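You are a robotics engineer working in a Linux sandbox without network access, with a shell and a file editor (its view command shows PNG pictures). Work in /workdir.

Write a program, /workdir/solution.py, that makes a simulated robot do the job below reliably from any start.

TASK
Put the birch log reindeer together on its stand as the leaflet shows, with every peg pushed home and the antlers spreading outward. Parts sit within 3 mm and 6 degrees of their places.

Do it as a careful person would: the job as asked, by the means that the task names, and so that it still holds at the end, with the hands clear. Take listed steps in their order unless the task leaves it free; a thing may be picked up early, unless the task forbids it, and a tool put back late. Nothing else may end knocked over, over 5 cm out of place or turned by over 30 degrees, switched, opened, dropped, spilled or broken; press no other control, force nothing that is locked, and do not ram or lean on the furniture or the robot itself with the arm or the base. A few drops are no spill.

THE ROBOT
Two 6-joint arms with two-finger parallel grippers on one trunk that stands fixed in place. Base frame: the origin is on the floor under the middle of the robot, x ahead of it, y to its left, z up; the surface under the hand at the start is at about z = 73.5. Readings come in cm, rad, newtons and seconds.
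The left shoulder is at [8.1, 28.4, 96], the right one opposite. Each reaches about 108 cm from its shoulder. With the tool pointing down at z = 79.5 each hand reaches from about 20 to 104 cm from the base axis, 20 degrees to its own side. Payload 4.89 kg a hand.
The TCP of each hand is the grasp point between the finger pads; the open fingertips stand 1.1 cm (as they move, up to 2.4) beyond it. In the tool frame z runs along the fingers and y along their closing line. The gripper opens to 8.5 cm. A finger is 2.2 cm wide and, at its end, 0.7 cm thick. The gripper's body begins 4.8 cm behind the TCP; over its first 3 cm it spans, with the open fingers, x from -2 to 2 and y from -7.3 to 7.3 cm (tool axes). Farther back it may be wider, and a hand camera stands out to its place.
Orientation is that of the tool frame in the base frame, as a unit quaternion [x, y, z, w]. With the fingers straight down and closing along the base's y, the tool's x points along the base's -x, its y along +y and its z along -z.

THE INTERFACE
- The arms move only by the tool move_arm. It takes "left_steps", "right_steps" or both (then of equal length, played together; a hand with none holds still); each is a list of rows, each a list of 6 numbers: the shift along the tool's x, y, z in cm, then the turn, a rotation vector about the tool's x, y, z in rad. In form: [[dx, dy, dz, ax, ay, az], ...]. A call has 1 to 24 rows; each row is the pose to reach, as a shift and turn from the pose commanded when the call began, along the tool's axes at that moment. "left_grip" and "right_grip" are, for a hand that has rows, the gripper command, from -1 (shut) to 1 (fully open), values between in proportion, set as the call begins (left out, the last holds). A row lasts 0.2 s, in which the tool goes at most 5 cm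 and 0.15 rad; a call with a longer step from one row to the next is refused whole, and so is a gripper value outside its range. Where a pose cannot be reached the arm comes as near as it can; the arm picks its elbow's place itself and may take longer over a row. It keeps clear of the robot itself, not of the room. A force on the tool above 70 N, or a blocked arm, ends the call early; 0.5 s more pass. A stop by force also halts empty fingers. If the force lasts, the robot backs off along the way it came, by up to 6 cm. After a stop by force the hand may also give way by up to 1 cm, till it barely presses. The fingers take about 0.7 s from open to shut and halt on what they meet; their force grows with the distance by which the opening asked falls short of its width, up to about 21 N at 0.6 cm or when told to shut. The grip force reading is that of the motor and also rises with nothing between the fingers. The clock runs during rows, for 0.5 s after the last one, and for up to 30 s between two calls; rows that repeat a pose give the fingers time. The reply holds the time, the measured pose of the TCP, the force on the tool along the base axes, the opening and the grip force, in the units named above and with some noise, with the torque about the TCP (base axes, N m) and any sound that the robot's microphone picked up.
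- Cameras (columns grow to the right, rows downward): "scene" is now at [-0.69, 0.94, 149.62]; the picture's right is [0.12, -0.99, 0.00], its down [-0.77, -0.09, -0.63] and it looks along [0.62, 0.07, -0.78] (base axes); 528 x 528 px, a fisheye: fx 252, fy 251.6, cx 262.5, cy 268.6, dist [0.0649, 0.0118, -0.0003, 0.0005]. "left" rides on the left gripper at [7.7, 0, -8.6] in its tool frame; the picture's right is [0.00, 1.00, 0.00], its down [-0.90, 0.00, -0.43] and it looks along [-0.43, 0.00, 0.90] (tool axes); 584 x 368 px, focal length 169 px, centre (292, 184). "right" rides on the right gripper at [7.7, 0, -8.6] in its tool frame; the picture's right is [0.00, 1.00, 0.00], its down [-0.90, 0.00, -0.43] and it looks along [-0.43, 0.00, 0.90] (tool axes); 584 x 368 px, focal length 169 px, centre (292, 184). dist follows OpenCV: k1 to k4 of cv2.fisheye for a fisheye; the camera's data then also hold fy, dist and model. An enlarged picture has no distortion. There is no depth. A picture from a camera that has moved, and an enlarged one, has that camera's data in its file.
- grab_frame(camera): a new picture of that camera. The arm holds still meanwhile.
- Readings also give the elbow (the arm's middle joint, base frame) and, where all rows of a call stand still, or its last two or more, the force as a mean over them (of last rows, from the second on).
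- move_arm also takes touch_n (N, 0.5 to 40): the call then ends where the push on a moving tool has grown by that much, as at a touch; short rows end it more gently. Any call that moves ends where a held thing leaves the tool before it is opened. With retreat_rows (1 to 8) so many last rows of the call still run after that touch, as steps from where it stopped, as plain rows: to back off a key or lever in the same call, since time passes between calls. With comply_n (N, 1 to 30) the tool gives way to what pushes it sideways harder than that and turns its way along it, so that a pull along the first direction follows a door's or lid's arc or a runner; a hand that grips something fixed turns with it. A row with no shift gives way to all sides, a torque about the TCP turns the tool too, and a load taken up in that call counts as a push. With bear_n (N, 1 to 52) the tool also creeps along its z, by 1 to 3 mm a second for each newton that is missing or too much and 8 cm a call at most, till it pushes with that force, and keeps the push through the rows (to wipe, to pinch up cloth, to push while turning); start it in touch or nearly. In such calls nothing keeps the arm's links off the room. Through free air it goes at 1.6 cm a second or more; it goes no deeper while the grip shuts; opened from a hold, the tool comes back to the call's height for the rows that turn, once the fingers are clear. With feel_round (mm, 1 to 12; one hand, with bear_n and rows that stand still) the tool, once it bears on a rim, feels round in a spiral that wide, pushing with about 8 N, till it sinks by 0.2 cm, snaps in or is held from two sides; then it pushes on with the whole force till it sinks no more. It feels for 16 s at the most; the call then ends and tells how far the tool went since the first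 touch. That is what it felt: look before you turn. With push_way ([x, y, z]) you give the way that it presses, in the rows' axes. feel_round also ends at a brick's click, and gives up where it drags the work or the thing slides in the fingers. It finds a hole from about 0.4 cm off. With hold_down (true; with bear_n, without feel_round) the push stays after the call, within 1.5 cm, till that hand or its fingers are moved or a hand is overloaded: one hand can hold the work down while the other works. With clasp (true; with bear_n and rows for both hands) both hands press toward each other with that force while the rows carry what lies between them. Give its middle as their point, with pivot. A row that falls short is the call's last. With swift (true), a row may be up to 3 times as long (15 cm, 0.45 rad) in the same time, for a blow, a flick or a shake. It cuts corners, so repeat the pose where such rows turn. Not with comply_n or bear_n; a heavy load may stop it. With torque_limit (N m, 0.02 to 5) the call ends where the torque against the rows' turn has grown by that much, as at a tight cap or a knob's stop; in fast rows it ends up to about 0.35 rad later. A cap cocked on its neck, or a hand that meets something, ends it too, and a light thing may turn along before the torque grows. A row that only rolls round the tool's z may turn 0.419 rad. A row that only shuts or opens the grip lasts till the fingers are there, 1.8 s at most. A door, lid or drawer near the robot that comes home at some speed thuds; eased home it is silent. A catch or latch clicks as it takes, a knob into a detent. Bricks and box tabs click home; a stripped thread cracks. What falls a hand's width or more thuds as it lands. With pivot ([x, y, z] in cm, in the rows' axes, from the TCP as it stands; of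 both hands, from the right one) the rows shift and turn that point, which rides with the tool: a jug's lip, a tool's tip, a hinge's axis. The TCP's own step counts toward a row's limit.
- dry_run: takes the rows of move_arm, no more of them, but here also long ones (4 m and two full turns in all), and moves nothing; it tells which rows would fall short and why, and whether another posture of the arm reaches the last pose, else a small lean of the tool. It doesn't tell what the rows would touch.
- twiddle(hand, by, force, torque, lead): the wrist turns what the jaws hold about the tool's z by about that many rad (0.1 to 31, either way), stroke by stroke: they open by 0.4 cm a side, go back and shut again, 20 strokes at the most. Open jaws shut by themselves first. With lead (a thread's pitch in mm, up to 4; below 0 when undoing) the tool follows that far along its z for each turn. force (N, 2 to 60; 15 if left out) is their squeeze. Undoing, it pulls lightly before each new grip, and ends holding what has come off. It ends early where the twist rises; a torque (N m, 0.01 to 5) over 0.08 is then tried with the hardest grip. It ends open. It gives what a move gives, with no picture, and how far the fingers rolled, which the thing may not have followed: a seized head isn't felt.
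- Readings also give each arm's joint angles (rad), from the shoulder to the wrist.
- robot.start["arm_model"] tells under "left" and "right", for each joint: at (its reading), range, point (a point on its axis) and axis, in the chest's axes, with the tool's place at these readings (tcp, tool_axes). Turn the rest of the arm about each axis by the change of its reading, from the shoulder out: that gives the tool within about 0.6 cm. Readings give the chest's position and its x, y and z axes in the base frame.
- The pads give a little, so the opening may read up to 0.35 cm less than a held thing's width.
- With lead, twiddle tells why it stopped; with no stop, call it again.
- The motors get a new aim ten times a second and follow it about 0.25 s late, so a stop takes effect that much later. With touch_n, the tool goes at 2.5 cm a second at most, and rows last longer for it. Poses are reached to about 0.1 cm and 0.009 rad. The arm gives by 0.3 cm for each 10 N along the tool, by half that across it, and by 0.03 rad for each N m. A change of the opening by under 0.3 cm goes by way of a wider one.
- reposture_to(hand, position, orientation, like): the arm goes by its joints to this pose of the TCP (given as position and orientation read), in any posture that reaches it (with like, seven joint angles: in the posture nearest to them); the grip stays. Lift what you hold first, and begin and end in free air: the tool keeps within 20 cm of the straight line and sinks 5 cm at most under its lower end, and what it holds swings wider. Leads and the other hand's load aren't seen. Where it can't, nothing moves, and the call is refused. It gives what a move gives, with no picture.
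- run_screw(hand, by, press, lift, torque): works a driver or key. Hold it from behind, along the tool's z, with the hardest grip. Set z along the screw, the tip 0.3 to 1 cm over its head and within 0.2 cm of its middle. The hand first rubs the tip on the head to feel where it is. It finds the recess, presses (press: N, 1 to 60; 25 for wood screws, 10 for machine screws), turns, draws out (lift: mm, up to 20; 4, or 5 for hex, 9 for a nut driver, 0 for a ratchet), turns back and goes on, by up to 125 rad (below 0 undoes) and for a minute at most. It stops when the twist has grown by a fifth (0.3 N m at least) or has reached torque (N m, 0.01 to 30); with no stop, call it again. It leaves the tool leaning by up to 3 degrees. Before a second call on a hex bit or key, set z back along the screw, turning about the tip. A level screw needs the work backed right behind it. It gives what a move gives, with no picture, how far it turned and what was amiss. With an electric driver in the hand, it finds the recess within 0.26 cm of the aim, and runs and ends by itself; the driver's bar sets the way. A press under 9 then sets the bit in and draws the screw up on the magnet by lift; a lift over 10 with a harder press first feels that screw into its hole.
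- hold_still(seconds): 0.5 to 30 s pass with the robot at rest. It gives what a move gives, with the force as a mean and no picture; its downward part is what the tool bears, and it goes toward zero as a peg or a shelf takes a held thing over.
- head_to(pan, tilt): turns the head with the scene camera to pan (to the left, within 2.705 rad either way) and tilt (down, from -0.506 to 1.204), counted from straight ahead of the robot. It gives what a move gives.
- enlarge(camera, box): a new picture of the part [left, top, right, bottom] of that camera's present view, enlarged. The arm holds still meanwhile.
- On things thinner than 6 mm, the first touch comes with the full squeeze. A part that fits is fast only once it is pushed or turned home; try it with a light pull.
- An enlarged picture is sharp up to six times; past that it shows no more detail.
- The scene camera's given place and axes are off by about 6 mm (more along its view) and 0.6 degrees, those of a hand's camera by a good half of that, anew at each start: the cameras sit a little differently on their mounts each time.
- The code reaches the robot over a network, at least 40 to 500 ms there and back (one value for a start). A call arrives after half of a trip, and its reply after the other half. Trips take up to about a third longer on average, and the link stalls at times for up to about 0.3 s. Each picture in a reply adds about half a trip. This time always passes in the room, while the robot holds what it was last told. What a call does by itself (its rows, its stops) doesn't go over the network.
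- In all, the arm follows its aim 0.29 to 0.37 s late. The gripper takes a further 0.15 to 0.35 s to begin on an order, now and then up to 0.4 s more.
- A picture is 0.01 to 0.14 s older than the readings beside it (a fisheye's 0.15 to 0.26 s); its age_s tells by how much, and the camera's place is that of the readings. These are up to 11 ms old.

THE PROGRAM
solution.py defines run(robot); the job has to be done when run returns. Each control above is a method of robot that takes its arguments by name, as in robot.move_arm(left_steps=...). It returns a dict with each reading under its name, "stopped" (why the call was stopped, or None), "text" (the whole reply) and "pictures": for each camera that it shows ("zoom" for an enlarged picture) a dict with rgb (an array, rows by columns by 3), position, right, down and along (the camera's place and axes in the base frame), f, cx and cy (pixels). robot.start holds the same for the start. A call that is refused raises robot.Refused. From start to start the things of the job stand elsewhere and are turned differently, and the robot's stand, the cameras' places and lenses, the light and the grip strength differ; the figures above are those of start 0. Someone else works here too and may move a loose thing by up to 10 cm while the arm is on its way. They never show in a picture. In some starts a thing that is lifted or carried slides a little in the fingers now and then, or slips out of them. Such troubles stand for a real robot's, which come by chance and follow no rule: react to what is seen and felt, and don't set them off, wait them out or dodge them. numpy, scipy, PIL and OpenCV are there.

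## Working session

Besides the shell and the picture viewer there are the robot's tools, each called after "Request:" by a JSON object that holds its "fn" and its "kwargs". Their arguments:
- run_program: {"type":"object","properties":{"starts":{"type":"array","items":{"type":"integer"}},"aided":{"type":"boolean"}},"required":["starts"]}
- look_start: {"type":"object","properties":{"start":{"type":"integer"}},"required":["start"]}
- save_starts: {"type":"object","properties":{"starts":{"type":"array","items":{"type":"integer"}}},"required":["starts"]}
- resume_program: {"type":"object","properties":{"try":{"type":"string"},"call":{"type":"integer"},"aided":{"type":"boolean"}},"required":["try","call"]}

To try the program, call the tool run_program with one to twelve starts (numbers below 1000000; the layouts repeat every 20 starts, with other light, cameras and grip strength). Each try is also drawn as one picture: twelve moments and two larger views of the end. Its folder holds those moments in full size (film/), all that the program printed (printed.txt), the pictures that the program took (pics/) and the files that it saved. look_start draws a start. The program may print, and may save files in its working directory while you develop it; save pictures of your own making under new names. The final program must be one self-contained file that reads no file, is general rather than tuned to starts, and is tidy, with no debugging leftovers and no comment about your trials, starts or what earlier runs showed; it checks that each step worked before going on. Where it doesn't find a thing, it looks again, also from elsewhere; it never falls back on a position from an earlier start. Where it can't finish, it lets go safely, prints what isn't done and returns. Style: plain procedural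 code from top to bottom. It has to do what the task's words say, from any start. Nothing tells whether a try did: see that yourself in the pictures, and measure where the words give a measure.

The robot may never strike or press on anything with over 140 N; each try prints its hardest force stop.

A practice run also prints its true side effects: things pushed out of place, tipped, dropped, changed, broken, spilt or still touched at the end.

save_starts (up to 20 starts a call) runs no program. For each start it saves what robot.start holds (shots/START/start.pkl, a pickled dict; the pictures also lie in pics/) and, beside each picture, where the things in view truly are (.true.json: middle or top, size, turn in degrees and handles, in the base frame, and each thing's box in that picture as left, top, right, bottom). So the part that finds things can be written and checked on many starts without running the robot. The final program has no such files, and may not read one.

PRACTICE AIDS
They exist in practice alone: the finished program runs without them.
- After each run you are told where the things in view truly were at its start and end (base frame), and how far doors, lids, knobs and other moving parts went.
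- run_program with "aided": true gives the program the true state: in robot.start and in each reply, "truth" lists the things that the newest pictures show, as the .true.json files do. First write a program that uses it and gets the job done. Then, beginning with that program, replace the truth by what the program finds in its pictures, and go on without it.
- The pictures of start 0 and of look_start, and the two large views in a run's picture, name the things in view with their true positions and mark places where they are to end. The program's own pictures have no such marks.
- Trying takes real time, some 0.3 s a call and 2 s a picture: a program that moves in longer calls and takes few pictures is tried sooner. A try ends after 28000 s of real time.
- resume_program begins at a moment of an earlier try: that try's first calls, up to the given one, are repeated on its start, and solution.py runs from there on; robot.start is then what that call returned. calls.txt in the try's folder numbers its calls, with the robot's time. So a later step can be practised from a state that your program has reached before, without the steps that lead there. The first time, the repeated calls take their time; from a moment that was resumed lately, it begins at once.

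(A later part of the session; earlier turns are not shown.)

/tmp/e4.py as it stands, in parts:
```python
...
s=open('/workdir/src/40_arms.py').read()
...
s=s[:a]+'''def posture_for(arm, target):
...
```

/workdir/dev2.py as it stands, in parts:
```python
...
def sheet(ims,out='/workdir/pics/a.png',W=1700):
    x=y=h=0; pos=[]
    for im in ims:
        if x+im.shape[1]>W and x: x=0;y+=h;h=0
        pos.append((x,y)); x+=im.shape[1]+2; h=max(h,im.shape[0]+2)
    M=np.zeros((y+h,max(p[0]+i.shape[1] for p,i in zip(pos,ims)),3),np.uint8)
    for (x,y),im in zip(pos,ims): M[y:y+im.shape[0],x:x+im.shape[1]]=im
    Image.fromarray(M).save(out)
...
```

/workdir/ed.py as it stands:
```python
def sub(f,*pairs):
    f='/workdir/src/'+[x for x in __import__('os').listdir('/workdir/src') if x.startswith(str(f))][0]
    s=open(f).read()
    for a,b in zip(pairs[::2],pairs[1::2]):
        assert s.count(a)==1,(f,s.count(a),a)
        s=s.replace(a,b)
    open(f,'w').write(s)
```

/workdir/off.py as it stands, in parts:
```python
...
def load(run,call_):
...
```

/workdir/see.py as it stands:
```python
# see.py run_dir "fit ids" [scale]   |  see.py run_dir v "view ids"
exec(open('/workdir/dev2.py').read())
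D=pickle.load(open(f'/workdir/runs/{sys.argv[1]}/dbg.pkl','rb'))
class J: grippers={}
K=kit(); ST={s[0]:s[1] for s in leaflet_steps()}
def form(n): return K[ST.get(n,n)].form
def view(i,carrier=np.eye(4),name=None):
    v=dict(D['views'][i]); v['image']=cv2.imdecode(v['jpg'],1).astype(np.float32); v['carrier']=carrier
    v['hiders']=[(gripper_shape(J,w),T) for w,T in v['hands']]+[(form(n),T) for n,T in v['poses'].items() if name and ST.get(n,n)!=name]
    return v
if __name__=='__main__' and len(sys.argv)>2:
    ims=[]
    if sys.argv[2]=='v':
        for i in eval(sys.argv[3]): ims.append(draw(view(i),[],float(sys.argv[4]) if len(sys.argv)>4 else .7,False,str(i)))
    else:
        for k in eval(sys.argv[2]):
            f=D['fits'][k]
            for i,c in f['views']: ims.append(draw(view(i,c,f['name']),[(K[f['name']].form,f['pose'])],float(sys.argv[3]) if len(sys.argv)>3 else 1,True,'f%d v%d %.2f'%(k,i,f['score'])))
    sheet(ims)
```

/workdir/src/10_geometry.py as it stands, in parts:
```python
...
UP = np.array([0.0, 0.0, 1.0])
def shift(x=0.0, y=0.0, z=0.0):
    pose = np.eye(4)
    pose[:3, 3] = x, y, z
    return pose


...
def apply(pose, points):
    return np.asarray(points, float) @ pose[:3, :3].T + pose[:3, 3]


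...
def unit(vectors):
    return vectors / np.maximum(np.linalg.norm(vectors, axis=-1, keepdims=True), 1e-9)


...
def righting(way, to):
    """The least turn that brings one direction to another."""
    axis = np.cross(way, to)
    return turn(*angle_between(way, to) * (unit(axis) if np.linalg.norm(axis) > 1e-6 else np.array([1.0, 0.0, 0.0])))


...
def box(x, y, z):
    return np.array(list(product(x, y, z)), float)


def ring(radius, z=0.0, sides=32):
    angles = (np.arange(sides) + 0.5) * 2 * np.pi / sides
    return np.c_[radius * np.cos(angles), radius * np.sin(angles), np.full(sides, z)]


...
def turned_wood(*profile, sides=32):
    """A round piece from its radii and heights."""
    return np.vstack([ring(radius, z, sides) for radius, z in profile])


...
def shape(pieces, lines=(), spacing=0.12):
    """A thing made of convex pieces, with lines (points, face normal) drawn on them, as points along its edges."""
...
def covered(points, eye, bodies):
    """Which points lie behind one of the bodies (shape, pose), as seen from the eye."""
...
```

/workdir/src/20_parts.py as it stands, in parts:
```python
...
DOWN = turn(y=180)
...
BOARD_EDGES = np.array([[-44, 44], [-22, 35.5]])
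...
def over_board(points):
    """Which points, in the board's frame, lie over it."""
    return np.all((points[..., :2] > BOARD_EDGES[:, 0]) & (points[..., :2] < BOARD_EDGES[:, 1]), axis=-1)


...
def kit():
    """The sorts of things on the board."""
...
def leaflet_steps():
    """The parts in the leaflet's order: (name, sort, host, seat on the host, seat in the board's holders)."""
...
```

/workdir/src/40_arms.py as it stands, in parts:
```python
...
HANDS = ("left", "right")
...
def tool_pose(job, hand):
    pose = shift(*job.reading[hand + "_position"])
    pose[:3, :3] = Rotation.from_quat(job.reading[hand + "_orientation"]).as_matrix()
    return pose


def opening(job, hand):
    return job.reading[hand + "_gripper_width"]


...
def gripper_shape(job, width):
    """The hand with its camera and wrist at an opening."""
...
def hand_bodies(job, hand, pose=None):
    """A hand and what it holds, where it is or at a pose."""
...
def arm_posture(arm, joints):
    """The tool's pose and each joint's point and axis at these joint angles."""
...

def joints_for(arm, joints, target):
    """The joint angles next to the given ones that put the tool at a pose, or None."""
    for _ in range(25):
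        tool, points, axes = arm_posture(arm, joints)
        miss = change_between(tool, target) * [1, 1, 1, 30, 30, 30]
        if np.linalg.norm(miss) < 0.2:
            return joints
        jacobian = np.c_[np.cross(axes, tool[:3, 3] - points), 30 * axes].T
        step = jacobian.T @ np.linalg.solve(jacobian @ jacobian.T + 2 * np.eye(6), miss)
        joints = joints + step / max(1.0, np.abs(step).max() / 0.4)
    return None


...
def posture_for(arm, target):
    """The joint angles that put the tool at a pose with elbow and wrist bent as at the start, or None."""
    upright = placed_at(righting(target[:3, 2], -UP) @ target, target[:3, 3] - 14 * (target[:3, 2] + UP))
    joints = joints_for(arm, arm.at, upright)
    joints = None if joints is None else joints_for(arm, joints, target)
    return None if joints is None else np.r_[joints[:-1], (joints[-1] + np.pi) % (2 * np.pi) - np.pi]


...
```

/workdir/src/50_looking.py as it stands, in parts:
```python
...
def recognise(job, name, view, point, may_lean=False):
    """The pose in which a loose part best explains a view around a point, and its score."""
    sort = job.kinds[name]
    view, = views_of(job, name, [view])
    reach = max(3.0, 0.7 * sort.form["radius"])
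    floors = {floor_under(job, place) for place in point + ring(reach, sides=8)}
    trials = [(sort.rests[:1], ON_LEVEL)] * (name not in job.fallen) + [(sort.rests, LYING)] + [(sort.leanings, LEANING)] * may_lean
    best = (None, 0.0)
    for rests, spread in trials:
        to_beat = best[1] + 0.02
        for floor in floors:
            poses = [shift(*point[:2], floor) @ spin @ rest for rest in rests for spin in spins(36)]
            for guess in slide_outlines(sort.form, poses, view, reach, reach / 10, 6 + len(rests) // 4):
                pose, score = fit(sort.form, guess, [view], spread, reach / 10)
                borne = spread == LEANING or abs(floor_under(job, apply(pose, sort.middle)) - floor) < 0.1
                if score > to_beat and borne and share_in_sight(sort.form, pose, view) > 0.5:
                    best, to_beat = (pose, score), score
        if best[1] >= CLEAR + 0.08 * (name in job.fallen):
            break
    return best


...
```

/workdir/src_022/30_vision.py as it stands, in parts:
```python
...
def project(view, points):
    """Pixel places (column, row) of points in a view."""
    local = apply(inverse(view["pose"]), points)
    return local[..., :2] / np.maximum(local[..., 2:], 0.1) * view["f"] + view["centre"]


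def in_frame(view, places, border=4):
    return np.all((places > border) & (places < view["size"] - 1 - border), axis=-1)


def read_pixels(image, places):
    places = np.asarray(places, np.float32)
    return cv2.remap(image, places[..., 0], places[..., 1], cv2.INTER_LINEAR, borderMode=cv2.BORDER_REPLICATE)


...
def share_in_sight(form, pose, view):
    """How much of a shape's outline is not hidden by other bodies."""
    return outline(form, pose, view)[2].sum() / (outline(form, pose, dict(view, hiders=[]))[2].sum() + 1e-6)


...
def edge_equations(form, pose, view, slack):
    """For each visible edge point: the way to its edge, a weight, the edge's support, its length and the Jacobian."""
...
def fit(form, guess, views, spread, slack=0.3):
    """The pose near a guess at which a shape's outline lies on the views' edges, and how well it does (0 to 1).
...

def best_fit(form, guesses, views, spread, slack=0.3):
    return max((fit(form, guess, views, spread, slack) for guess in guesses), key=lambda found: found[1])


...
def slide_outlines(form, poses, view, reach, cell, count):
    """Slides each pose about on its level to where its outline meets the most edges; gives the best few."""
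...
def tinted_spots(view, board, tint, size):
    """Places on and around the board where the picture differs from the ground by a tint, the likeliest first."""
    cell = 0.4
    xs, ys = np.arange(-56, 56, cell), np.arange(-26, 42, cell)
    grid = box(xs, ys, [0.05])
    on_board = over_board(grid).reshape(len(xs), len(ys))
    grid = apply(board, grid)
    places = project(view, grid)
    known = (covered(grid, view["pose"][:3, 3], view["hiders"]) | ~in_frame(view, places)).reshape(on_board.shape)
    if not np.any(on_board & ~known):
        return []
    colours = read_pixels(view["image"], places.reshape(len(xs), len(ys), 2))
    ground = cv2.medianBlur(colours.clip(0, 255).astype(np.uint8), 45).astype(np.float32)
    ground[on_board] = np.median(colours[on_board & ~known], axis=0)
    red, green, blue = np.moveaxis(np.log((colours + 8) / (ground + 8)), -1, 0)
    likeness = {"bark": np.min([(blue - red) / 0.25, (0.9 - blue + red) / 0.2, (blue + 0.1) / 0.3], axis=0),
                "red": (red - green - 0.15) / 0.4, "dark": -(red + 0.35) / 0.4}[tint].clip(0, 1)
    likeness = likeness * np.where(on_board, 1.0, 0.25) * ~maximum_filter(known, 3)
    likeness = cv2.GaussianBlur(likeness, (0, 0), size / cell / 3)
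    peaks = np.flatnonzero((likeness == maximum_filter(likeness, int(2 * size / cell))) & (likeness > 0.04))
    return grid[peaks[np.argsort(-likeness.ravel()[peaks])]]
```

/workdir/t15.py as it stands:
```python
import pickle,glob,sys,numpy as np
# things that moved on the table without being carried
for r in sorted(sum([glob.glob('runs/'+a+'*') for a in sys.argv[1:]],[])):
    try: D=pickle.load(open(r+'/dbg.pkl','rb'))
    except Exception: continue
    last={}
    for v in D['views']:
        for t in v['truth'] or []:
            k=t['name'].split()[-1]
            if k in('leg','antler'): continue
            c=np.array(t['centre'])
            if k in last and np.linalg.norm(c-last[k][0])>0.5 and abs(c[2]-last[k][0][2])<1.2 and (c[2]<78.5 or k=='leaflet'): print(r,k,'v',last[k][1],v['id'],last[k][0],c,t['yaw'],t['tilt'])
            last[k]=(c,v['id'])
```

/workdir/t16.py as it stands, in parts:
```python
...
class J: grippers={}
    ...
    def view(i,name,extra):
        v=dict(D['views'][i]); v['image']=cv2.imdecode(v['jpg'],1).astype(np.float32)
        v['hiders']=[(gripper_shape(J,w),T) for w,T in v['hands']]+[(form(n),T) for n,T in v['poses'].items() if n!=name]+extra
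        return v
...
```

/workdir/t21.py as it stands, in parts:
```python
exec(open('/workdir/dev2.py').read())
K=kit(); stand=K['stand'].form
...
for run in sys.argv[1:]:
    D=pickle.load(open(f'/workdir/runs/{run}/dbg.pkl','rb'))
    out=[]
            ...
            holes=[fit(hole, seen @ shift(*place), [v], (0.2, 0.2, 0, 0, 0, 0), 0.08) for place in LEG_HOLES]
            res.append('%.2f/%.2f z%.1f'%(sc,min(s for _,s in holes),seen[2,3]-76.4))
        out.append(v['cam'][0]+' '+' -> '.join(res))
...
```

```bash
cd /workdir; ./lg 023_start22 "mount body" | head -60
```

```text
 448.5 1104 #246 mount body
 448.5 1104 #246 close_in_on body
 453.7 1108 #248 look_down_on left
 458.0 1419 #252 fit65 body [63] 0.64 [19.65 -2.13 77.7 -52.61 50. -81.12] d [-5.12 -2.58 1.21 0. 0. 0.]
 458.0 1440 #253 fit66 head [64] 0.78 [34.38 -8.93 74.42 -0. -0. -5.03] d [-0.05 -0.01 0. -0. -0. -0.02]
 500.4 1451 #258 plan body ('right', np.float64(5.4), np.float64(7.6000000000000005), 'lean', np.float64(30.0), np.float64(36.0), 'cost', np.float64(10.8))
 500.4 1451 #258 pick body
 501.5 1455 #260 fit67 body [63, 65] 0.36 [19.65 -2.17 77.69 -52.58 50.06 -81.04] d [0. -0.04 -0.01 0.09 0.03 0.03]
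 501.5 1456 #260 fit68 body [63, 65] 0.17 [19.57 -2.45 77.78 -56.99 51.44 -80.48] d [-0.07 -0.31 0.08 -1.8 3.73 0.34]
 501.5 1456 #260 !! pick the body has moved
 501.5 1456 #260 recover
 501.5 1456 #260 withdraw
 509.9 1463 #263 seek_with body scene
 509.9 1503 #265 fit69 body [67] 0.49 [26.16 0.27 74.93 31.29 -34.33 -85.64] d [-2.58 -1.87 -1.65 0. 0. 0.]
 509.9 1551 #266 fit70 body [68] 0.36 [27.39 15. 75.35 48.11 -45.01 -81.41] d [-1.37 4.7 -1.22 0. 0. 0.]
 509.9 1593 #267 fit71 body [69] 0.29 [22. -33.21 75.33 63.17 -23.1 -28.5] d [-3.97 3.91 -1.24 0. 0. 0.]
 509.9 1644 #268 fit72 body [70] 0.34 [27.37 23.95 75.35 46.67 -46.1 -81.19] d [-1.78 3.54 -1.22 0. 0. 0.]
 509.9 1644 #268 seek_with neck scene
 509.9 1675 #270 fit73 neck [72] 0.70 [44.82 -23.82 75.42 -0. 0. 157.92] d [0.63 -0.31 -1.25 0. 0. 0.]
 509.9 1675 #270 seek_with head scene
 509.9 1686 #272 fit74 head [74] 0.71 [34.43 -8.92 74.42 -0. -0. -5.02] d [-0.35 -0.11 -1.7 0. 0. 0.]
 509.9 1686 #272 mount body
 509.9 1686 #272 close_in_on body
 509.9 1686 #272 look_down_on left
 611.0 1932 #276 fit75 body [75] 0.59 [20.44 0.73 76.07 -26.78 26.69 -87.18] d [-4.32 0.4 -0.42 0. 0. 0.]
 611.0 1952 #277 fit76 head [76] 0.77 [34.38 -8.95 74.42 -0. -0. -5.06] d [-0.05 -0.02 -0. -0. -0. -0.04]
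 646.6 1957 #280 plan body ('left', np.float64(5.4), np.float64(7.6000000000000005), 'lean', np.float64(16.0), np.float64(18.0), 'cost', np.float64(4.7))
 646.6 1957 #280 pick body
 647.8 1960 #282 fit77 body [75, 77] 0.36 [20.4 0.69 76.17 -26.92 26.77 -87.17] d [-0.04 -0.04 0.09 -0.04 0.13 -0.01]
 647.8 1960 #282 fit78 body [75, 77] 0.36 [20.4 0.68 76.17 -26.92 26.77 -87.18] d [-0.04 -0.05 0.1 -0.05 0.14 -0.01]
 647.8 1960 #282 !! pick the body has moved
 647.8 1960 #282 recover
 647.8 1960 #282 withdraw
 656.1 1967 #285 seek_with body scene
 656.1 2003 #287 fit79 body [79] 0.49 [26.16 0.43 74.93 31.91 -33.75 -85.68] d [-2.59 -1.71 -1.64 0. 0. 0.]
 656.1 2045 #288 fit80 body [80] 0.36 [27.38 14.98 75.35 -45. -47.92 80.62] d [-1.37 4.68 -1.22 0. 0. 0.]
 656.1 2090 #289 fit81 body [81] 0.28 [21.99 -33.21 75.33 63.09 -22.96 -28.59] d [-3.98 3.91 -1.24 0. 0. 0.]
 656.1 2135 #290 fit82 body [82] 0.35 [27.4 24.18 75.35 -46.43 -46.63 80.92] d [-1.76 4.16 -1.23 0. 0. 0.]
 656.1 2135 #290 seek_with neck scene
 656.1 2157 #292 fit83 neck [84] 0.70 [44.82 -23.82 75.42 -0. 0. 157.84] d [0.63 -0.31 -1.25 0. 0. 0.]
 656.1 2157 #292 seek_with head scene
 656.1 2165 #294 fit84 head [86] 0.71 [34.43 -8.92 74.42 -0. -0. -5.02] d [-0.35 -0.11 -1.7 0. 0. 0.]
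 656.1 2165 #294 mount body
 656.1 2165 #294 close_in_on body
 656.1 2165 #294 look_down_on left
 763.2 2351 #298 fit85 body [87] 0.59 [22.11 3.26 73.58 1.27 -1.99 -90.13] d [-2.65 2.79 -2.91 0. 0. 0.]
 763.2 2369 #299 fit86 head [88] 0.76 [34.39 -8.93 74.42 -0. -0. -5.1] d [-0.04 -0.01 -0. -0. -0. -0.08]
 763.2 2370 #300 dry left hand would fall short: row 9, 10, 11, 12 (row 9: the arm would meet the robot's body; short by 0.4 cm and 0.07 rad; no clear posture reaches the last pose from here; it does 
 763.2 2370 #301 dry left hand would fall short: row 9, 10, 11, 12 (row 9: the arm would meet the robot's body; short by 0.4 cm and 0.07 rad; no clear posture reaches the last pose from here; it does 
 763.2 2371 #302 dry left hand would fall short: row 9, 10, 11, 12 (row 9: the arm would meet the robot's body; short by 0.4 cm and 0.07 rad; no clear posture reaches the last pose from here; it does 
 763.2 2372 #303 dry left hand would fall short: row 9, 10, 11, 12 (row 9: the arm would meet the robot's body; short by 0.4 cm and 0.07 rad; no clear posture reaches the last pose from here; it does 
 763.2 2373 #304 dry left hand would fall short: row 9, 10, 11, 12 (row 9: the arm would meet the robot's body; short by 0.4 cm and 0.07 rad; no clear posture reaches the last pose from here; it does 
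 763.2 2373 #305 dry left hand would fall short: row 9, 10, 11, 12 (row 9: the arm would meet the robot's body; short by 0.4 cm and 0.07 rad; no clear posture reaches the last pose from here; it does 
 763.2 2374 #306 dry left hand would fall short: row 9, 10, 11, 12 (row 9: the arm would meet the robot's body; short by 0.4 cm and 0.07 rad; no clear posture reaches the last pose from here; it does 
 763.2 2375 #307 dry left hand would fall short: row 9, 10, 11, 12 (row 9: the arm would meet the robot's body; short by 0.4 cm and 0.07 rad; no clear posture reaches the last pose from here; it does 
 763.2 2375 #308 dry left hand would fall short: row 9, 10, 11, 12 (row 9: the arm would meet the robot's body; short by 0.4 cm and 0.07 rad; no clear posture reaches the last pose from here; it does 
 763.2 2376 #309 dry left hand would fall short: row 9, 10, 11, 12 (row 9: the arm would meet the robot's body; short by 0.4 cm and 0.07 rad; no clear posture reaches the last pose from here; it does 
 802.3 2381 #312 dry right hand would fall short: row 11, 12 (row 11: the arm would meet the robot's body; short by 1.2 cm and 0.07 rad; no clear posture reaches the last pose from here; it does with 
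 802.3 2382 #313 dry right hand would fall short: row 11, 12 (row 11: the arm would meet the robot's body; short by 1.2 cm and 0.07 rad; no clear posture reaches the last pose from here; it does with 
 802.3 2383 #314 dry right hand would fall short: row 11, 12 (row 11: the arm would meet the robot's body; short by 1.2 cm and 0.07 rad; no clear posture reaches the last pose from here; it does with 
```

```bash
cd /workdir; ./lg 023_start22 "seek_with body" all | head -14; grep " pic " runs/023_start22/log.txt | sed -n '15,26p'; python see.py 023_start22 v "[16,17,18,19,20,63,75]" 0.8
```

```text
 103.3 264 #74 seek_with body scene
 103.3 330 #76 fit18 body [17] 0.33 [37.73 -4.77 75.87 39.8 40.63 81.99] d [3.18 3.98 -0.71 0. 0. 0.]
 103.3 449 #77 fit19 body [18] 0.49 [26.17 0.4 74.93 31.66 -33.92 -85.64] d [-2.57 -1.74 -1.64 0. 0. 0.]
 103.3 547 #78 fit20 body [19] 0.36 [27.39 14.98 75.35 47.29 -45.81 -81.21] d [-1.37 4.68 -1.22 0. 0. 0.]
 103.3 634 #79 fit21 body [20] 0.28 [21.97 -33.19 75.34 64.1 -22.6 -28.72] d [-3.99 4.31 -1.24 0. 0. 0.]
 103.3 634 #79 seek_with neck scene
 103.3 661 #81 fit22 neck [22] 0.70 [44.82 -23.82 75.42 -0. 0. 157.88] d [0.63 -0.31 -1.25 0. 0. 0.]
 103.3 661 #81 seek_with head scene
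 103.3 677 #83 fit23 head [24] 0.71 [34.43 -8.92 74.42 -0. -0. -5.01] d [-0.35 -0.11 -1.7 0. 0. 0.]
 103.3 677 #83 mount leg 1
 103.3 677 #83 close_in_on leg 1
 103.3 677 #83 park left
 103.3 677 #83 look_down_on right
 210.0 682 #85 move right 11 {} [55.45 -22.47 90.18 -0. -0.11 0.11] F [0.1, -0.3, -1.2] w 8.53 
 100.4   226 #71    pic 14 right f 169
 103.3   261 #74    pic 15 scene f 328
 103.3   266 #75    pic 16 scene f 328
 103.3   269 #76    pic 17 scene f 1444
 103.3   342 #77    pic 18 scene f 1436
 103.3   471 #78    pic 19 scene f 1414
 103.3   569 #79    pic 20 scene f 1150
 103.3   652 #80    pic 21 scene f 328
 103.3   654 #81    pic 22 scene f 1388
 103.3   665 #82    pic 23 scene f 328
 103.3   668 #83    pic 24 scene f 1444
 211.2   685 #87    pic 25 right f 1006
```

View /workdir/pics/a.png

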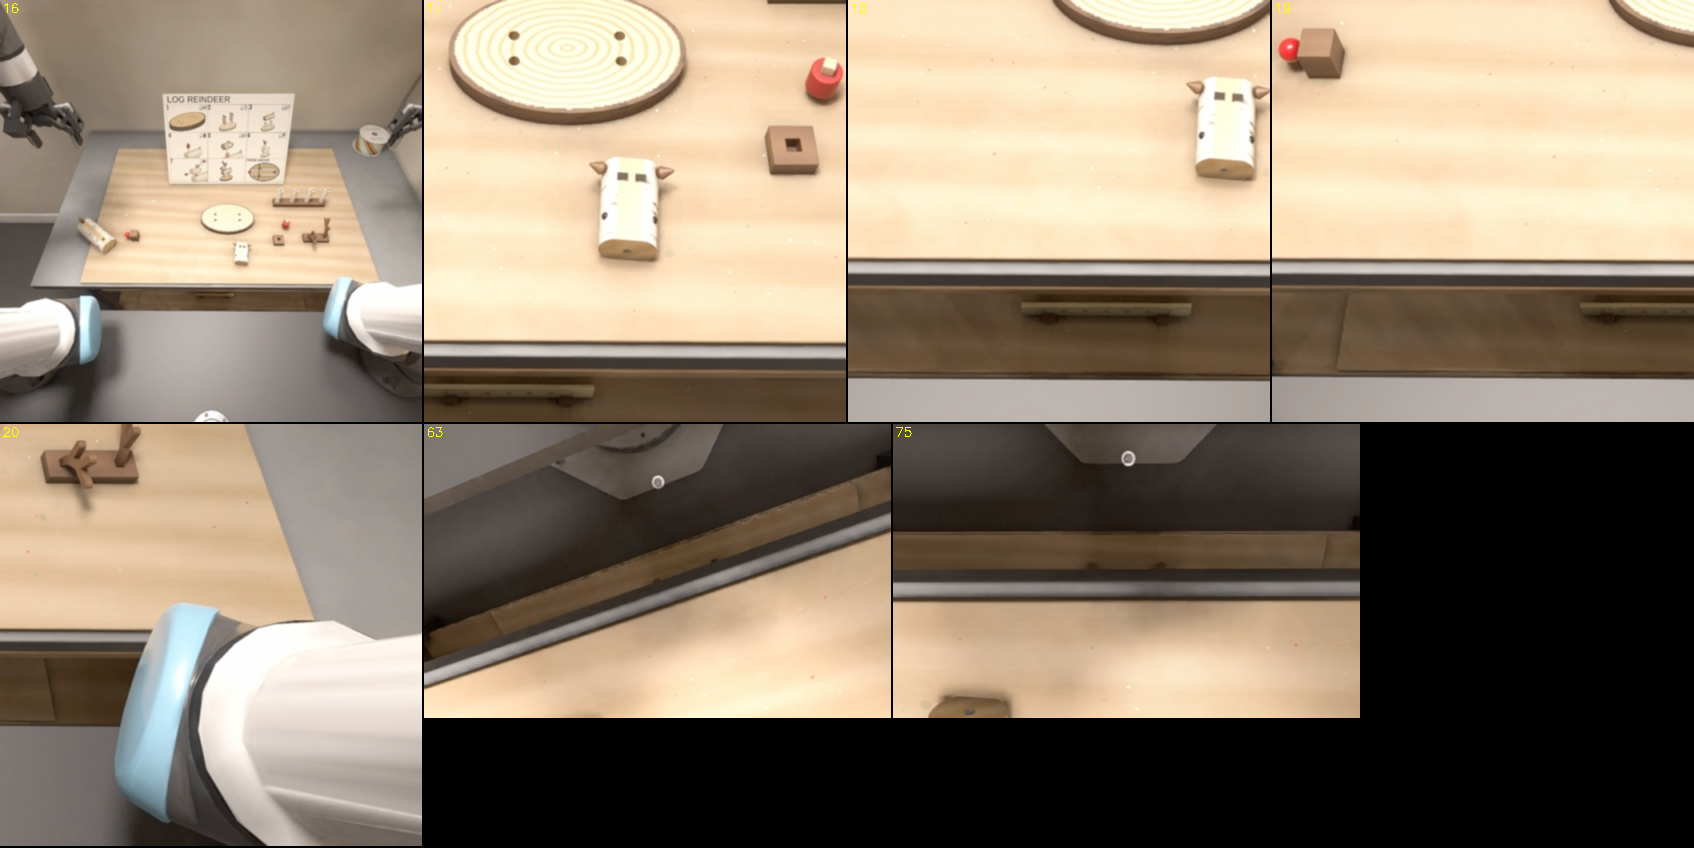

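```bash
cd /workdir; python - <<'E'
from ed import sub
sub(50,'''        guesses = slide_outlines(stand, [job.poses["stand"]], view, 2.7, 0.3, 1)
        if not guesses:
            continue
        seen = fit(stand, guesses[0], [view], (1, 1, 0.5, 0, 0, 2), 0.3)[0]
''','''        levels = [shift(z=0.6 * step) @ job.poses["stand"] for step in range(-3, 4)]
        guesses = slide_outlines(stand, levels, view, 3.0, 0.3, 5)
        if not guesses:
            continue
        seen = best_fit(stand, guesses, [view], (1, 1, 0.5, 0, 0, 2), 0.3)[0]
''')
E
cat > t22.py <<'E'
exec(open('/workdir/dev2.py').read())
K=kit(); ST={s[0]:s[1] for s in leaflet_steps()}
class J: grippers={}
def form(n): return K[ST.get(n,n)].form
def weakest(form,pose,v):
    t=edge_equations(form,pose,v,0.03)
    if len(t)<12: return 0,0
    sup,ln,ac=t[:,2],t[:,3],t[:,4:7]
    n=unit((ac@v['pose'][:3,:3])[:,:2])
    a=np.arange(12)*np.pi/12; w=(n@np.array([np.cos(a),np.sin(a)]))**8*ln[:,None]
    return sup@ln/ln.sum(), (sup@w/w.sum(0)).min()
rows=[]
for run in sorted(glob.glob('/workdir/runs/02[23]*')):
    D=pickle.load(open(run+'/dbg.pkl','rb'))
    for k,f in enumerate(D['fits']):
        if len(f['views'])!=1 or f['name'] not in('body','head','neck','leg','antler','nose'): continue
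        if not np.allclose(f['guess'][:3,:3],f['pose'][:3,:3]) or np.allclose(f['guess'],f['pose']): continue
        i,c=f['views'][0]; v=dict(D['views'][i]); v['image']=cv2.imdecode(v['jpg'],1).astype(np.float32); v['carrier']=c
        v['hiders']=[(gripper_shape(J,w),T) for w,T in v['hands']]+[(form(n),T) for n,T in v['poses'].items() if ST.get(n,n)!=f['name']]
        tr=[t for t in (v['truth'] or []) if f['name'] in t['name'].split() ]
        m=apply(f['pose'],K[f['name']].middle)
        d=min([np.linalg.norm(np.array(t['centre'])[:2]-m[:2]) for t in tr]+[99])
        rows.append((f['name'],v['cam']=='scene',d<1.5,*weakest(form(f['name']),f['pose'],v),run[-11:],k))
for nm in('body','head','neck','leg'):
  for sc in(True,False):
    for ok in(True,False):
        r=sorted([x for x in rows if x[:3]==(nm,sc,ok)],key=lambda x:x[4] if ok else -x[4])
        print(nm,'scene' if sc else 'hand',ok,len(r),' '.join('%.2f/%.2f'%x[3:5] for x in r[:9]), [x[5:] for x in r[:2]])
E
python t22.py
```

```text
body scene True 20 0.72/0.63 0.69/0.64 0.75/0.67 0.72/0.69 0.73/0.70 0.76/0.72 0.75/0.72 0.77/0.74 0.78/0.74 [('023_start30', 19), ('023_start31', 27)]
body scene False 88 0.29/0.20 0.25/0.19 0.22/0.18 0.32/0.17 0.33/0.17 0.32/0.17 0.28/0.16 0.24/0.16 0.33/0.16 [('023_start26', 36), ('/022_start4', 20)]
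body hand True 24 0.62/0.60 0.63/0.60 0.63/0.61 0.70/0.63 0.76/0.63 0.75/0.64 0.73/0.65 0.68/0.65 0.67/0.66 [('/022_start3', 81), ('023_start26', 78)]
body hand False 16 0.63/0.23 0.62/0.21 0.61/0.21 0.65/0.19 0.61/0.18 0.60/0.17 0.66/0.16 0.67/0.16 0.62/0.15 [('023_start22', 85), ('023_start22', 181)]
head scene True 39 0.67/0.54 0.67/0.55 0.67/0.55 0.67/0.55 0.68/0.55 0.67/0.55 0.68/0.55 0.68/0.56 0.68/0.56 [('023_start22', 211), ('023_start22', 102)]
head scene False 20 0.33/0.25 0.34/0.23 0.31/0.20 0.31/0.19 0.32/0.18 0.24/0.14 0.28/0.14 0.26/0.11 0.28/0.09 [('023_start21', 22), ('/022_start9', 19)]
head hand True 22 0.72/0.67 0.70/0.67 0.73/0.68 0.72/0.68 0.76/0.69 0.71/0.70 0.74/0.71 0.74/0.71 0.76/0.72 [('023_start25', 82), ('/022_start3', 104)]
head hand False 0  []
neck scene True 36 0.63/0.49 0.62/0.53 0.62/0.55 0.63/0.56 0.67/0.58 0.64/0.59 0.66/0.61 0.67/0.61 0.67/0.61 [('023_start31', 28), ('023_start27', 20)]
neck scene False 0  []
neck hand True 17 0.72/0.65 0.72/0.65 0.72/0.67 0.73/0.67 0.71/0.67 0.72/0.67 0.73/0.68 0.72/0.68 0.73/0.69 [('/022_start4', 96), ('/022_start6', 96)]
neck hand False 0  []
leg scene True 0  []
leg scene False 0  []
leg hand True 0  []
leg hand False 0  []
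```

```bash
cd /workdir; python - <<'E'
from ed import sub
sub(30,'''def best_fit(form,''','''def weakest_side(form, pose, view):
    """How well a shape's outline lies on edges in the direction where it does so least (0 to 1)."""
    terms = edge_equations(form, pose, view, 0.03)
    normals = unit(terms[:, 4:7] @ view["pose"][:3, :2])
    weights = (normals @ ring(1, sides=24)[:12, :2].T) ** 8 * terms[:, 3:4]
    return (terms[:, 2] @ weights / (weights.sum(axis=0) + 1e-9)).min()


def best_fit(form,''',
'''    xs, ys = np.arange(-56, 56, cell), np.arange(-26, 42, cell)
    grid = box(xs, ys, [0.05])
    on_board = over_board(grid).reshape(len(xs), len(ys))
    grid = apply(board, grid)
    places = project(view, grid)
    known = (covered(grid, view["pose"][:3, 3], view["hiders"]) | ~in_frame(view, places)).reshape(on_board.shape)
    if not np.any(on_board & ~known):
        return []
    colours = read_pixels(view["image"], places.reshape(len(xs), len(ys), 2))
    ground = cv2.medianBlur(colours.clip(0, 255).astype(np.uint8), 45).astype(np.float32)
    ground[on_board] = np.median(colours[on_board & ~known], axis=0)
    red, green, blue = np.moveaxis(np.log((colours + 8) / (ground + 8)), -1, 0)
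    likeness = {"bark": np.min([(blue - red) / 0.25, (0.9 - blue + red) / 0.2, (blue + 0.1) / 0.3], axis=0),
                "red": (red - green - 0.15) / 0.4, "dark": -(red + 0.35) / 0.4}[tint].clip(0, 1)
    likeness = likeness * np.where(on_board, 1.0, 0.25) * ~maximum_filter(known, 3)
''','''    xs, ys = np.arange(-54, 54, cell), np.arange(*BOARD_EDGES[1] + [0.6, -0.6], cell)
    zones = np.tile(np.digitize(xs, BOARD_EDGES[0])[:, None], len(ys))
    grid = apply(board, box(xs, ys, [0.05]))
    places = project(view, grid)
    known = (covered(grid, view["pose"][:3, 3], view["hiders"]) | ~in_frame(view, places)).reshape(zones.shape)
    known[np.abs(np.abs(xs) - BOARD_EDGES[0, 1]) < 0.6] = True
    colours = np.log(read_pixels(view["image"], places.reshape(*zones.shape, 2)) + 8)
    for zone in np.unique(zones[~known]):
        colours[zones == zone] -= np.median(colours[(zones == zone) & ~known], axis=0)
    red, green, blue = np.moveaxis(colours, -1, 0)
    bark_on_board = np.min([(blue - red) / 0.25, (0.9 - blue + red) / 0.2, (blue + 0.1) / 0.3], axis=0)
    likeness = {"bark": np.where(zones == 1, bark_on_board, (red - 0.25) / 0.5), "red": (red - green - 0.15) / 0.4,
                "dark": np.where(zones == 1, -(red + 0.35), red - blue - 0.2) / 0.4}[tint]
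    likeness = likeness.clip(0, 1) * np.where(zones == 1, 1.0, 0.6) * ~maximum_filter(known, 3)
''')
sub(50,'''                if score > to_beat and borne and share_in_sight(sort.form, pose, view) > 0.5:
                    best, to_beat = (pose, score), score
''','''                score = min(score, weakest_side(sort.form, pose, view) + 0.15)
                if score > to_beat and borne and share_in_sight(sort.form, pose, view) > 0.5:
                    best, to_beat = (pose, score), score
''')
E
cat > t23.py <<'E'
exec(open('/workdir/dev2.py').read())
K=kit(); ST={s[0]:s[1] for s in leaflet_steps()}
class J: grippers={}
def form(n): return K[ST.get(n,n)].form
for run in sorted(glob.glob('/workdir/runs/02[23]*')):
    D=pickle.load(open(run+'/dbg.pkl','rb'))
    vs=[v for v in D['views'] if v['cam']=='scene' and v['f']<400 and 'nose' in v['poses']]
    if not vs: continue
    v=dict(vs[0]); v['image']=cv2.imdecode(v['jpg'],1).astype(np.float32)
    v['hiders']=[(gripper_shape(J,w),T) for w,T in v['hands']]+[(form(n),T) for n,T in v['poses'].items()]
    tr=[t for w in D['views'][v['id']:v['id']+8] for t in (w['truth'] or [])]
    out=[]
    for n in('body','head','neck'):
        t=next((t for t in tr if n in t['name'].split()),None)
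        sort=K[n]; sp=tinted_spots(v,v['poses']['board'],sort.tint,min(sort.form['radius'],4))
        eye=v['pose'][:3,3]; h=(sort.rests[0]@shift(*sort.middle))[2,3]
        d=[np.linalg.norm((s+(eye-s)*h/(eye[2]-s[2]))[:2]-np.array(t['centre'][:2])) for s in sp] if t else [99]
        out.append(f"{n} {np.argmin(d)}/{len(sp)} {min(d):.1f}")
    print(run[-11:],' | '.join(out))
E
python t23.py
```

```text
022_start10 body 3/15 2.7 | head 1/15 0.3 | neck 0/1 0.7
/022_start2 body 2/21 3.0 | head 1/21 0.5 | neck 0/2 0.5
/022_start3 body 0/21 2.3 | head 2/21 1.1 | neck 0/1 0.2
/022_start4 body 2/17 2.3 | head 1/17 1.5 | neck 0/1 0.5
/022_start6 body 1/15 1.5 | head 2/15 1.4 | neck 0/1 0.5
/022_start7 body 1/16 1.7 | head 2/16 0.9 | neck 0/1 0.7
/022_start8 body 2/21 2.5 | head 3/21 0.1 | neck 0/1 0.4
/022_start9 body 0/21 1.1 | head 4/21 0.7 | neck 0/1 0.5
023_start21 body 2/22 1.7 | head 5/22 1.1 | neck 0/1 0.5
023_start22 body 6/15 3.5 | head 0/15 0.6 | neck 0/2 0.5
023_start23 body 0/21 2.0 | head 3/21 1.3 | neck 0/1 0.2
023_start24 body 3/17 2.2 | head 2/17 1.4 | neck 0/1 0.5
023_start25 body 0/20 2.1 | head 1/20 0.3 | neck 0/1 0.3
023_start26 body 1/18 1.4 | head 2/18 1.4 | neck 0/1 0.4
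023_start27 body 1/25 1.7 | head 2/25 0.5 | neck 0/1 0.7
023_start28 body 2/21 2.3 | head 3/21 0.1 | neck 0/1 0.7
023_start29 body 0/17 1.1 | head 1/17 0.7 | neck 0/1 0.4
023_start30 body 1/16 2.3 | head 2/16 0.7 | neck 0/1 0.7
023_start31 body 0/18 0.8 | head 1/18 0.3 | neck 0/1 0.4
```

```bash
cd /workdir; ./sm 023 | grep -v "body has moved\|no way to take the body"; python t15.py 023 2>&1 | cut -c1-250 | head -50
```

```text
023_start20 0 ok
 257.1 552 #175 end
023_start21 13 ok
 966.2 1958 #488 end
023_start22 4 ok
2693.8 7163 #666 end
023_start23 13 ok
 847.1 1796 #513 end
023_start24 13 ok
 793.5 1861 #487 end
023_start25 14 ok
 523.6 1146 #350 !! push_home the head cannot be made out in the fingers
 935.5 1994 #591 end
023_start26 13 ok
 969.7 1930 #538 end
023_start27 13 ok
 823.0 1785 #487 end
023_start28 17 ok
 445.6 1026 #282 !! carry_to the body has left the fingers
 946.0 2091 #573 end
023_start29 13 ok
 820.1 1735 #485 end
023_start30 13 ok
 766.7 1696 #486 end
023_start31 15 ok
 597.5 1211 #363 !! carry_to the head has left the fingers
 667.1 1380 #398 !! push_home the head cannot be made out in the fingers
1022.1 2045 #597 end
runs/023_start31 head v 91 92 [30.4 23.9 76. ] [32.8 17.2 76.4] 144.0 62
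```

```bash
cd /workdir; cat > t24.py <<'E'
exec(open('/workdir/dev2.py').read())
K=kit(); ST={s[0]:s[1] for s in leaflet_steps()}
class J: grippers={}
def form(n): return K[ST.get(n,n)].form
ims=[]
_g=cv2.GaussianBlur; _r=read_pixels; cap={}
def read_pixels(*a): cap['c']=_r(*a); return cap['c']
class C:
    def __getattr__(s,k): return getattr(_cv,k)
    def GaussianBlur(s,im,*a): cap['l']=im; return _g(im,*a)
_cv=cv2; cv2=C()
for run in ['023_start21','023_start22','022_start9','023_start28','023_start24','023_start27']:
    D=pickle.load(open('/workdir/runs/'+run+'/dbg.pkl','rb'))
    v=dict([v for v in D['views'] if v['cam']=='scene' and v['f']<400 and 'nose' in v['poses']][0]); v['image']=cv2.imdecode(v['jpg'],1).astype(np.float32)
    v['hiders']=[(gripper_shape(J,w),T) for w,T in v['hands']]+[(form(n),T) for n,T in v['poses'].items()]
    sp=tinted_spots(v,v['poses']['board'],'bark',4)
    f=lambda a: cv2.resize(np.ascontiguousarray(np.swapaxes(a,0,1)[::-1]).clip(0,255).astype(np.uint8),None,fx=1.55,fy=1.55)
    ims+=[f(cap['c']),f(np.repeat(cap['l'][...,None]*255,3,2))]
sheet(ims)
E
python t24.py
```

```text
(no output)
```

View /workdir/pics/a.png

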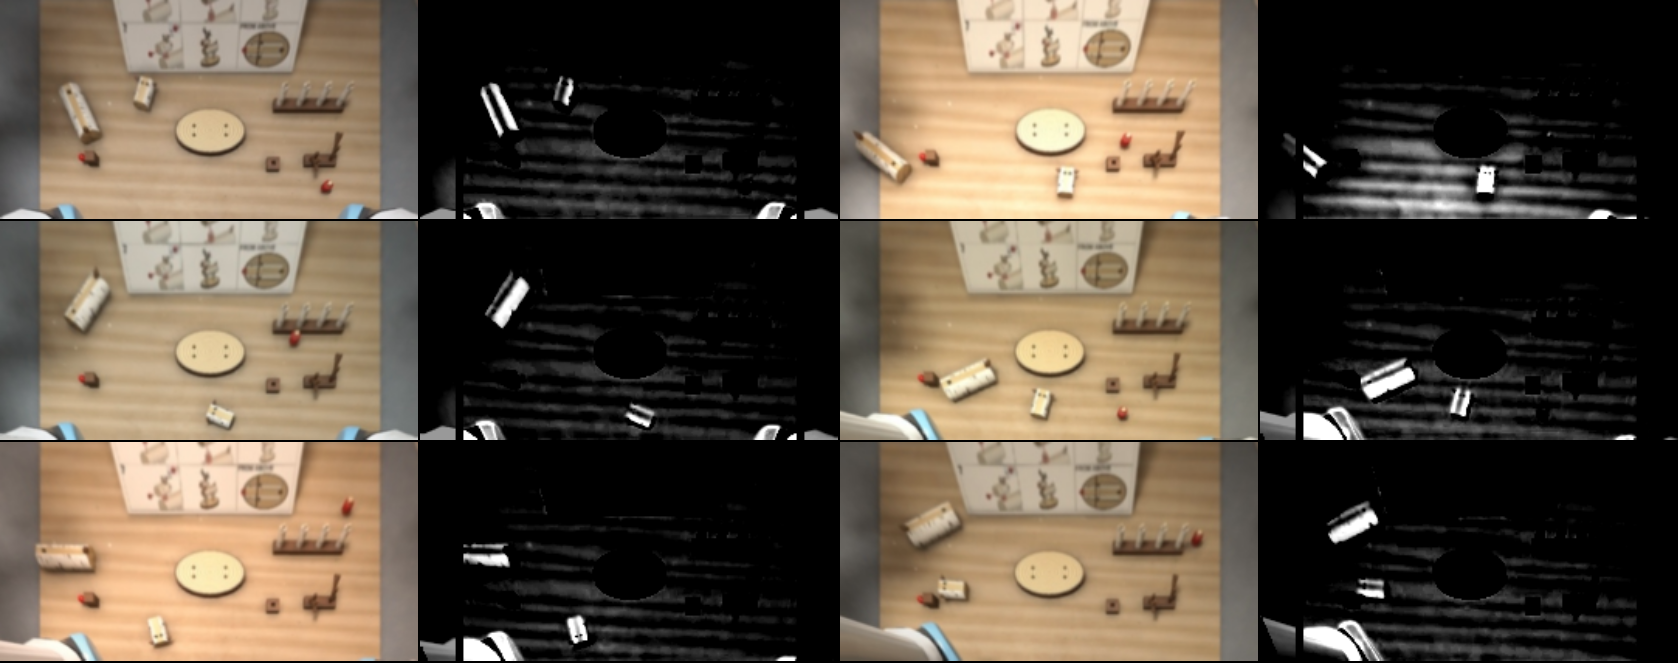

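```bash
cd /workdir; python - <<'E'
from ed import sub
sub(30,'''    for zone in np.unique(zones[~known]):
        colours[zones == zone] -= np.median(colours[(zones == zone) & ~known], axis=0)
    red, green, blue = np.moveaxis(colours, -1, 0)
''','''    ground = colours.copy()
    for zone in np.unique(zones[~known]):
        ground[(zones == zone) & (known | (zone != 1))] = np.median(colours[(zones == zone) & ~known], axis=0)
    on_board = zones[:, 0] == 1
    ground[on_board] = median_filter(ground[on_board], (91, 1, 1))
    red, green, blue = np.moveaxis(colours - ground, -1, 0)
''')
sub(10,'import maximum_filter','import maximum_filter, median_filter')
sub(40,'''def things(job, *left_out):''','''def upper_arm(job, hand):
    """The link from a shoulder to its elbow, as a body (shape, pose)."""
    shoulder = job.arms[hand].points[1]
    return UPPER_ARM, shift(*shoulder) @ righting(UP, job.reading[hand + "_elbow"] - shoulder)


def things(job, *left_out):''','''SIDE_ROOM = 65.0''','''UPPER_ARM = shape([turned_wood((9.5, -9), (9.5, 45), sides=12)], spacing=3)
SIDE_ROOM = 65.0''')
sub(50,'''"carrier": np.eye(4), "hiders": [(gripper_shape(job, opening(job, hand)), tool_pose(job, hand))
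                                             for hand in HANDS]}''','''"carrier": np.eye(4),
            "hiders": [body for hand in HANDS for body in (hand_bodies(job, hand)[0], upper_arm(job, hand))]}''')
E
python - <<'E'
exec(open('/workdir/dev2.py').read())
st=pickle.load(open('/workdir/runs/023_start24/'+sorted(f for f in __import__('os').listdir('/workdir/runs/023_start24') if f.startswith('state'))[0],'rb'))
a=st['arms']['left']; print(a.points,a.axes,a.at)
for y in (40,45,50):
    j=posture_for(a,shift(46,y,109)@DOWN); print(j,arm_posture(a,j)[1][:4].round(1).tolist())
E
```

```text
[[  5.998  41.999  95.97 ]
 [  6.126  28.199  95.97 ]
 [  6.126  28.199  95.97 ]
 [  5.018  41.289 138.46 ]
 [ 43.758  41.631 132.51 ]
 [ 43.876  28.931 132.51 ]
 [ 53.866  29.019 122.51 ]] [[ 0.     0.    -1.   ]
 [-0.009  1.     0.   ]
 [ 0.     0.     0.   ]
 [-0.009  1.     0.   ]
 [ 0.009 -1.     0.   ]
 [ 1.     0.009  0.   ]
 [ 0.     0.     1.   ]] [-0.009 -0.023  0.     1.746  1.723  1.571 -0.009]
[-0.293 -0.271  0.     1.937  1.666  1.571 -0.292] [[6.0, 42.0, 96.0], [10.0, 28.8, 96.0], [10.0, 28.8, 96.0], [-4.7, 38.1, 136.9]]
[-0.416 -0.267  0.     1.934  1.667  1.571 -0.416] [[6.0, 42.0, 96.0], [11.6, 29.4, 96.0], [11.6, 29.4, 96.0], [-4.0, 36.8, 137.0]]
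[-0.532 -0.249  0.     1.921  1.672  1.571 -0.532] [[6.0, 42.0, 96.0], [13.0, 30.1, 96.0], [13.0, 30.1, 96.0], [-2.7, 36.1, 137.2]]
```

```bash
cd /workdir; python - <<'E'
from ed import sub
sub(40,'''def upper_arm(job, hand):
    """The link from a shoulder to its elbow, as a body (shape, pose)."""
    shoulder = job.arms[hand].points[1]
    return UPPER_ARM, shift(*shoulder) @ righting(UP, job.reading[hand + "_elbow"] - shoulder)


''','','''def joints_for(''','''def upper_arm(job, hand):
    """The link from a shoulder to its elbow, as a body (shape, pose)."""
    points = arm_posture(job.arms[hand], np.array(job.reading[hand + "_joint angles"]))[1]
    return UPPER_ARM, shift(*points[1]) @ righting(UP, points[3] - points[0])


def joints_for(''')
for t in ('t23.py','t24.py'):
    s=open(t).read()
    s=s.replace("for n,T in v['poses'].items()]\n","""for n,T in v['poses'].items()]
    arms=pickle.load(open(glob.glob('/workdir/runs/023_start24/state*')[0],'rb'))['arms']
    job=SimpleNamespace(arms=arms,reading={h+'_joint angles':posture_for(arms[h],T) for h,(w,T) in zip(HANDS,v['hands'])})
    v['hiders']+=[upper_arm(job,h) for h in HANDS]
""")
    open(t,'w').write(s)
E
python t23.py; python t24.py
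```

```text
022_start10 body 0/17 4.4 | head 1/17 0.6 | neck 0/1 0.7
/022_start2 body 1/24 3.0 | head 0/24 0.5 | neck 0/2 0.5
/022_start3 body 0/19 4.0 | head 1/19 1.4 | neck 0/1 0.2
/022_start4 body 1/17 2.6 | head 0/17 1.5 | neck 0/1 0.5
/022_start6 body 0/19 1.5 | head 1/19 1.4 | neck 0/1 0.5
/022_start7 body 0/19 2.1 | head 1/19 1.0 | neck 0/1 0.7
/022_start8 body 0/24 4.1 | head 1/24 0.5 | neck 0/1 0.4
/022_start9 body 0/22 2.9 | head 1/22 0.7 | neck 0/1 0.5
023_start21 body 0/18 1.7 | head 1/18 0.6 | neck 0/1 0.5
023_start22 body 1/20 3.5 | head 0/20 0.2 | neck 0/2 0.5
023_start23 body 0/16 3.6 | head 1/16 1.3 | neck 0/2 0.2
023_start24 body 1/15 2.9 | head 0/15 1.9 | neck 0/1 0.5
023_start25 body 0/18 2.1 | head 1/18 0.5 | neck 0/1 0.3
023_start26 body 0/19 1.9 | head 1/19 1.4 | neck 0/1 0.4
023_start27 body 0/21 1.7 | head 1/21 1.0 | neck 0/1 0.7
023_start28 body 0/17 3.8 | head 1/17 0.3 | neck 0/1 0.4
023_start29 body 0/20 1.1 | head 1/20 0.7 | neck 0/1 0.4
023_start30 body 0/20 4.0 | head 1/20 0.6 | neck 0/1 0.7
023_start31 body 0/16 1.2 | head 1/16 0.3 | neck 0/1 0.4
```

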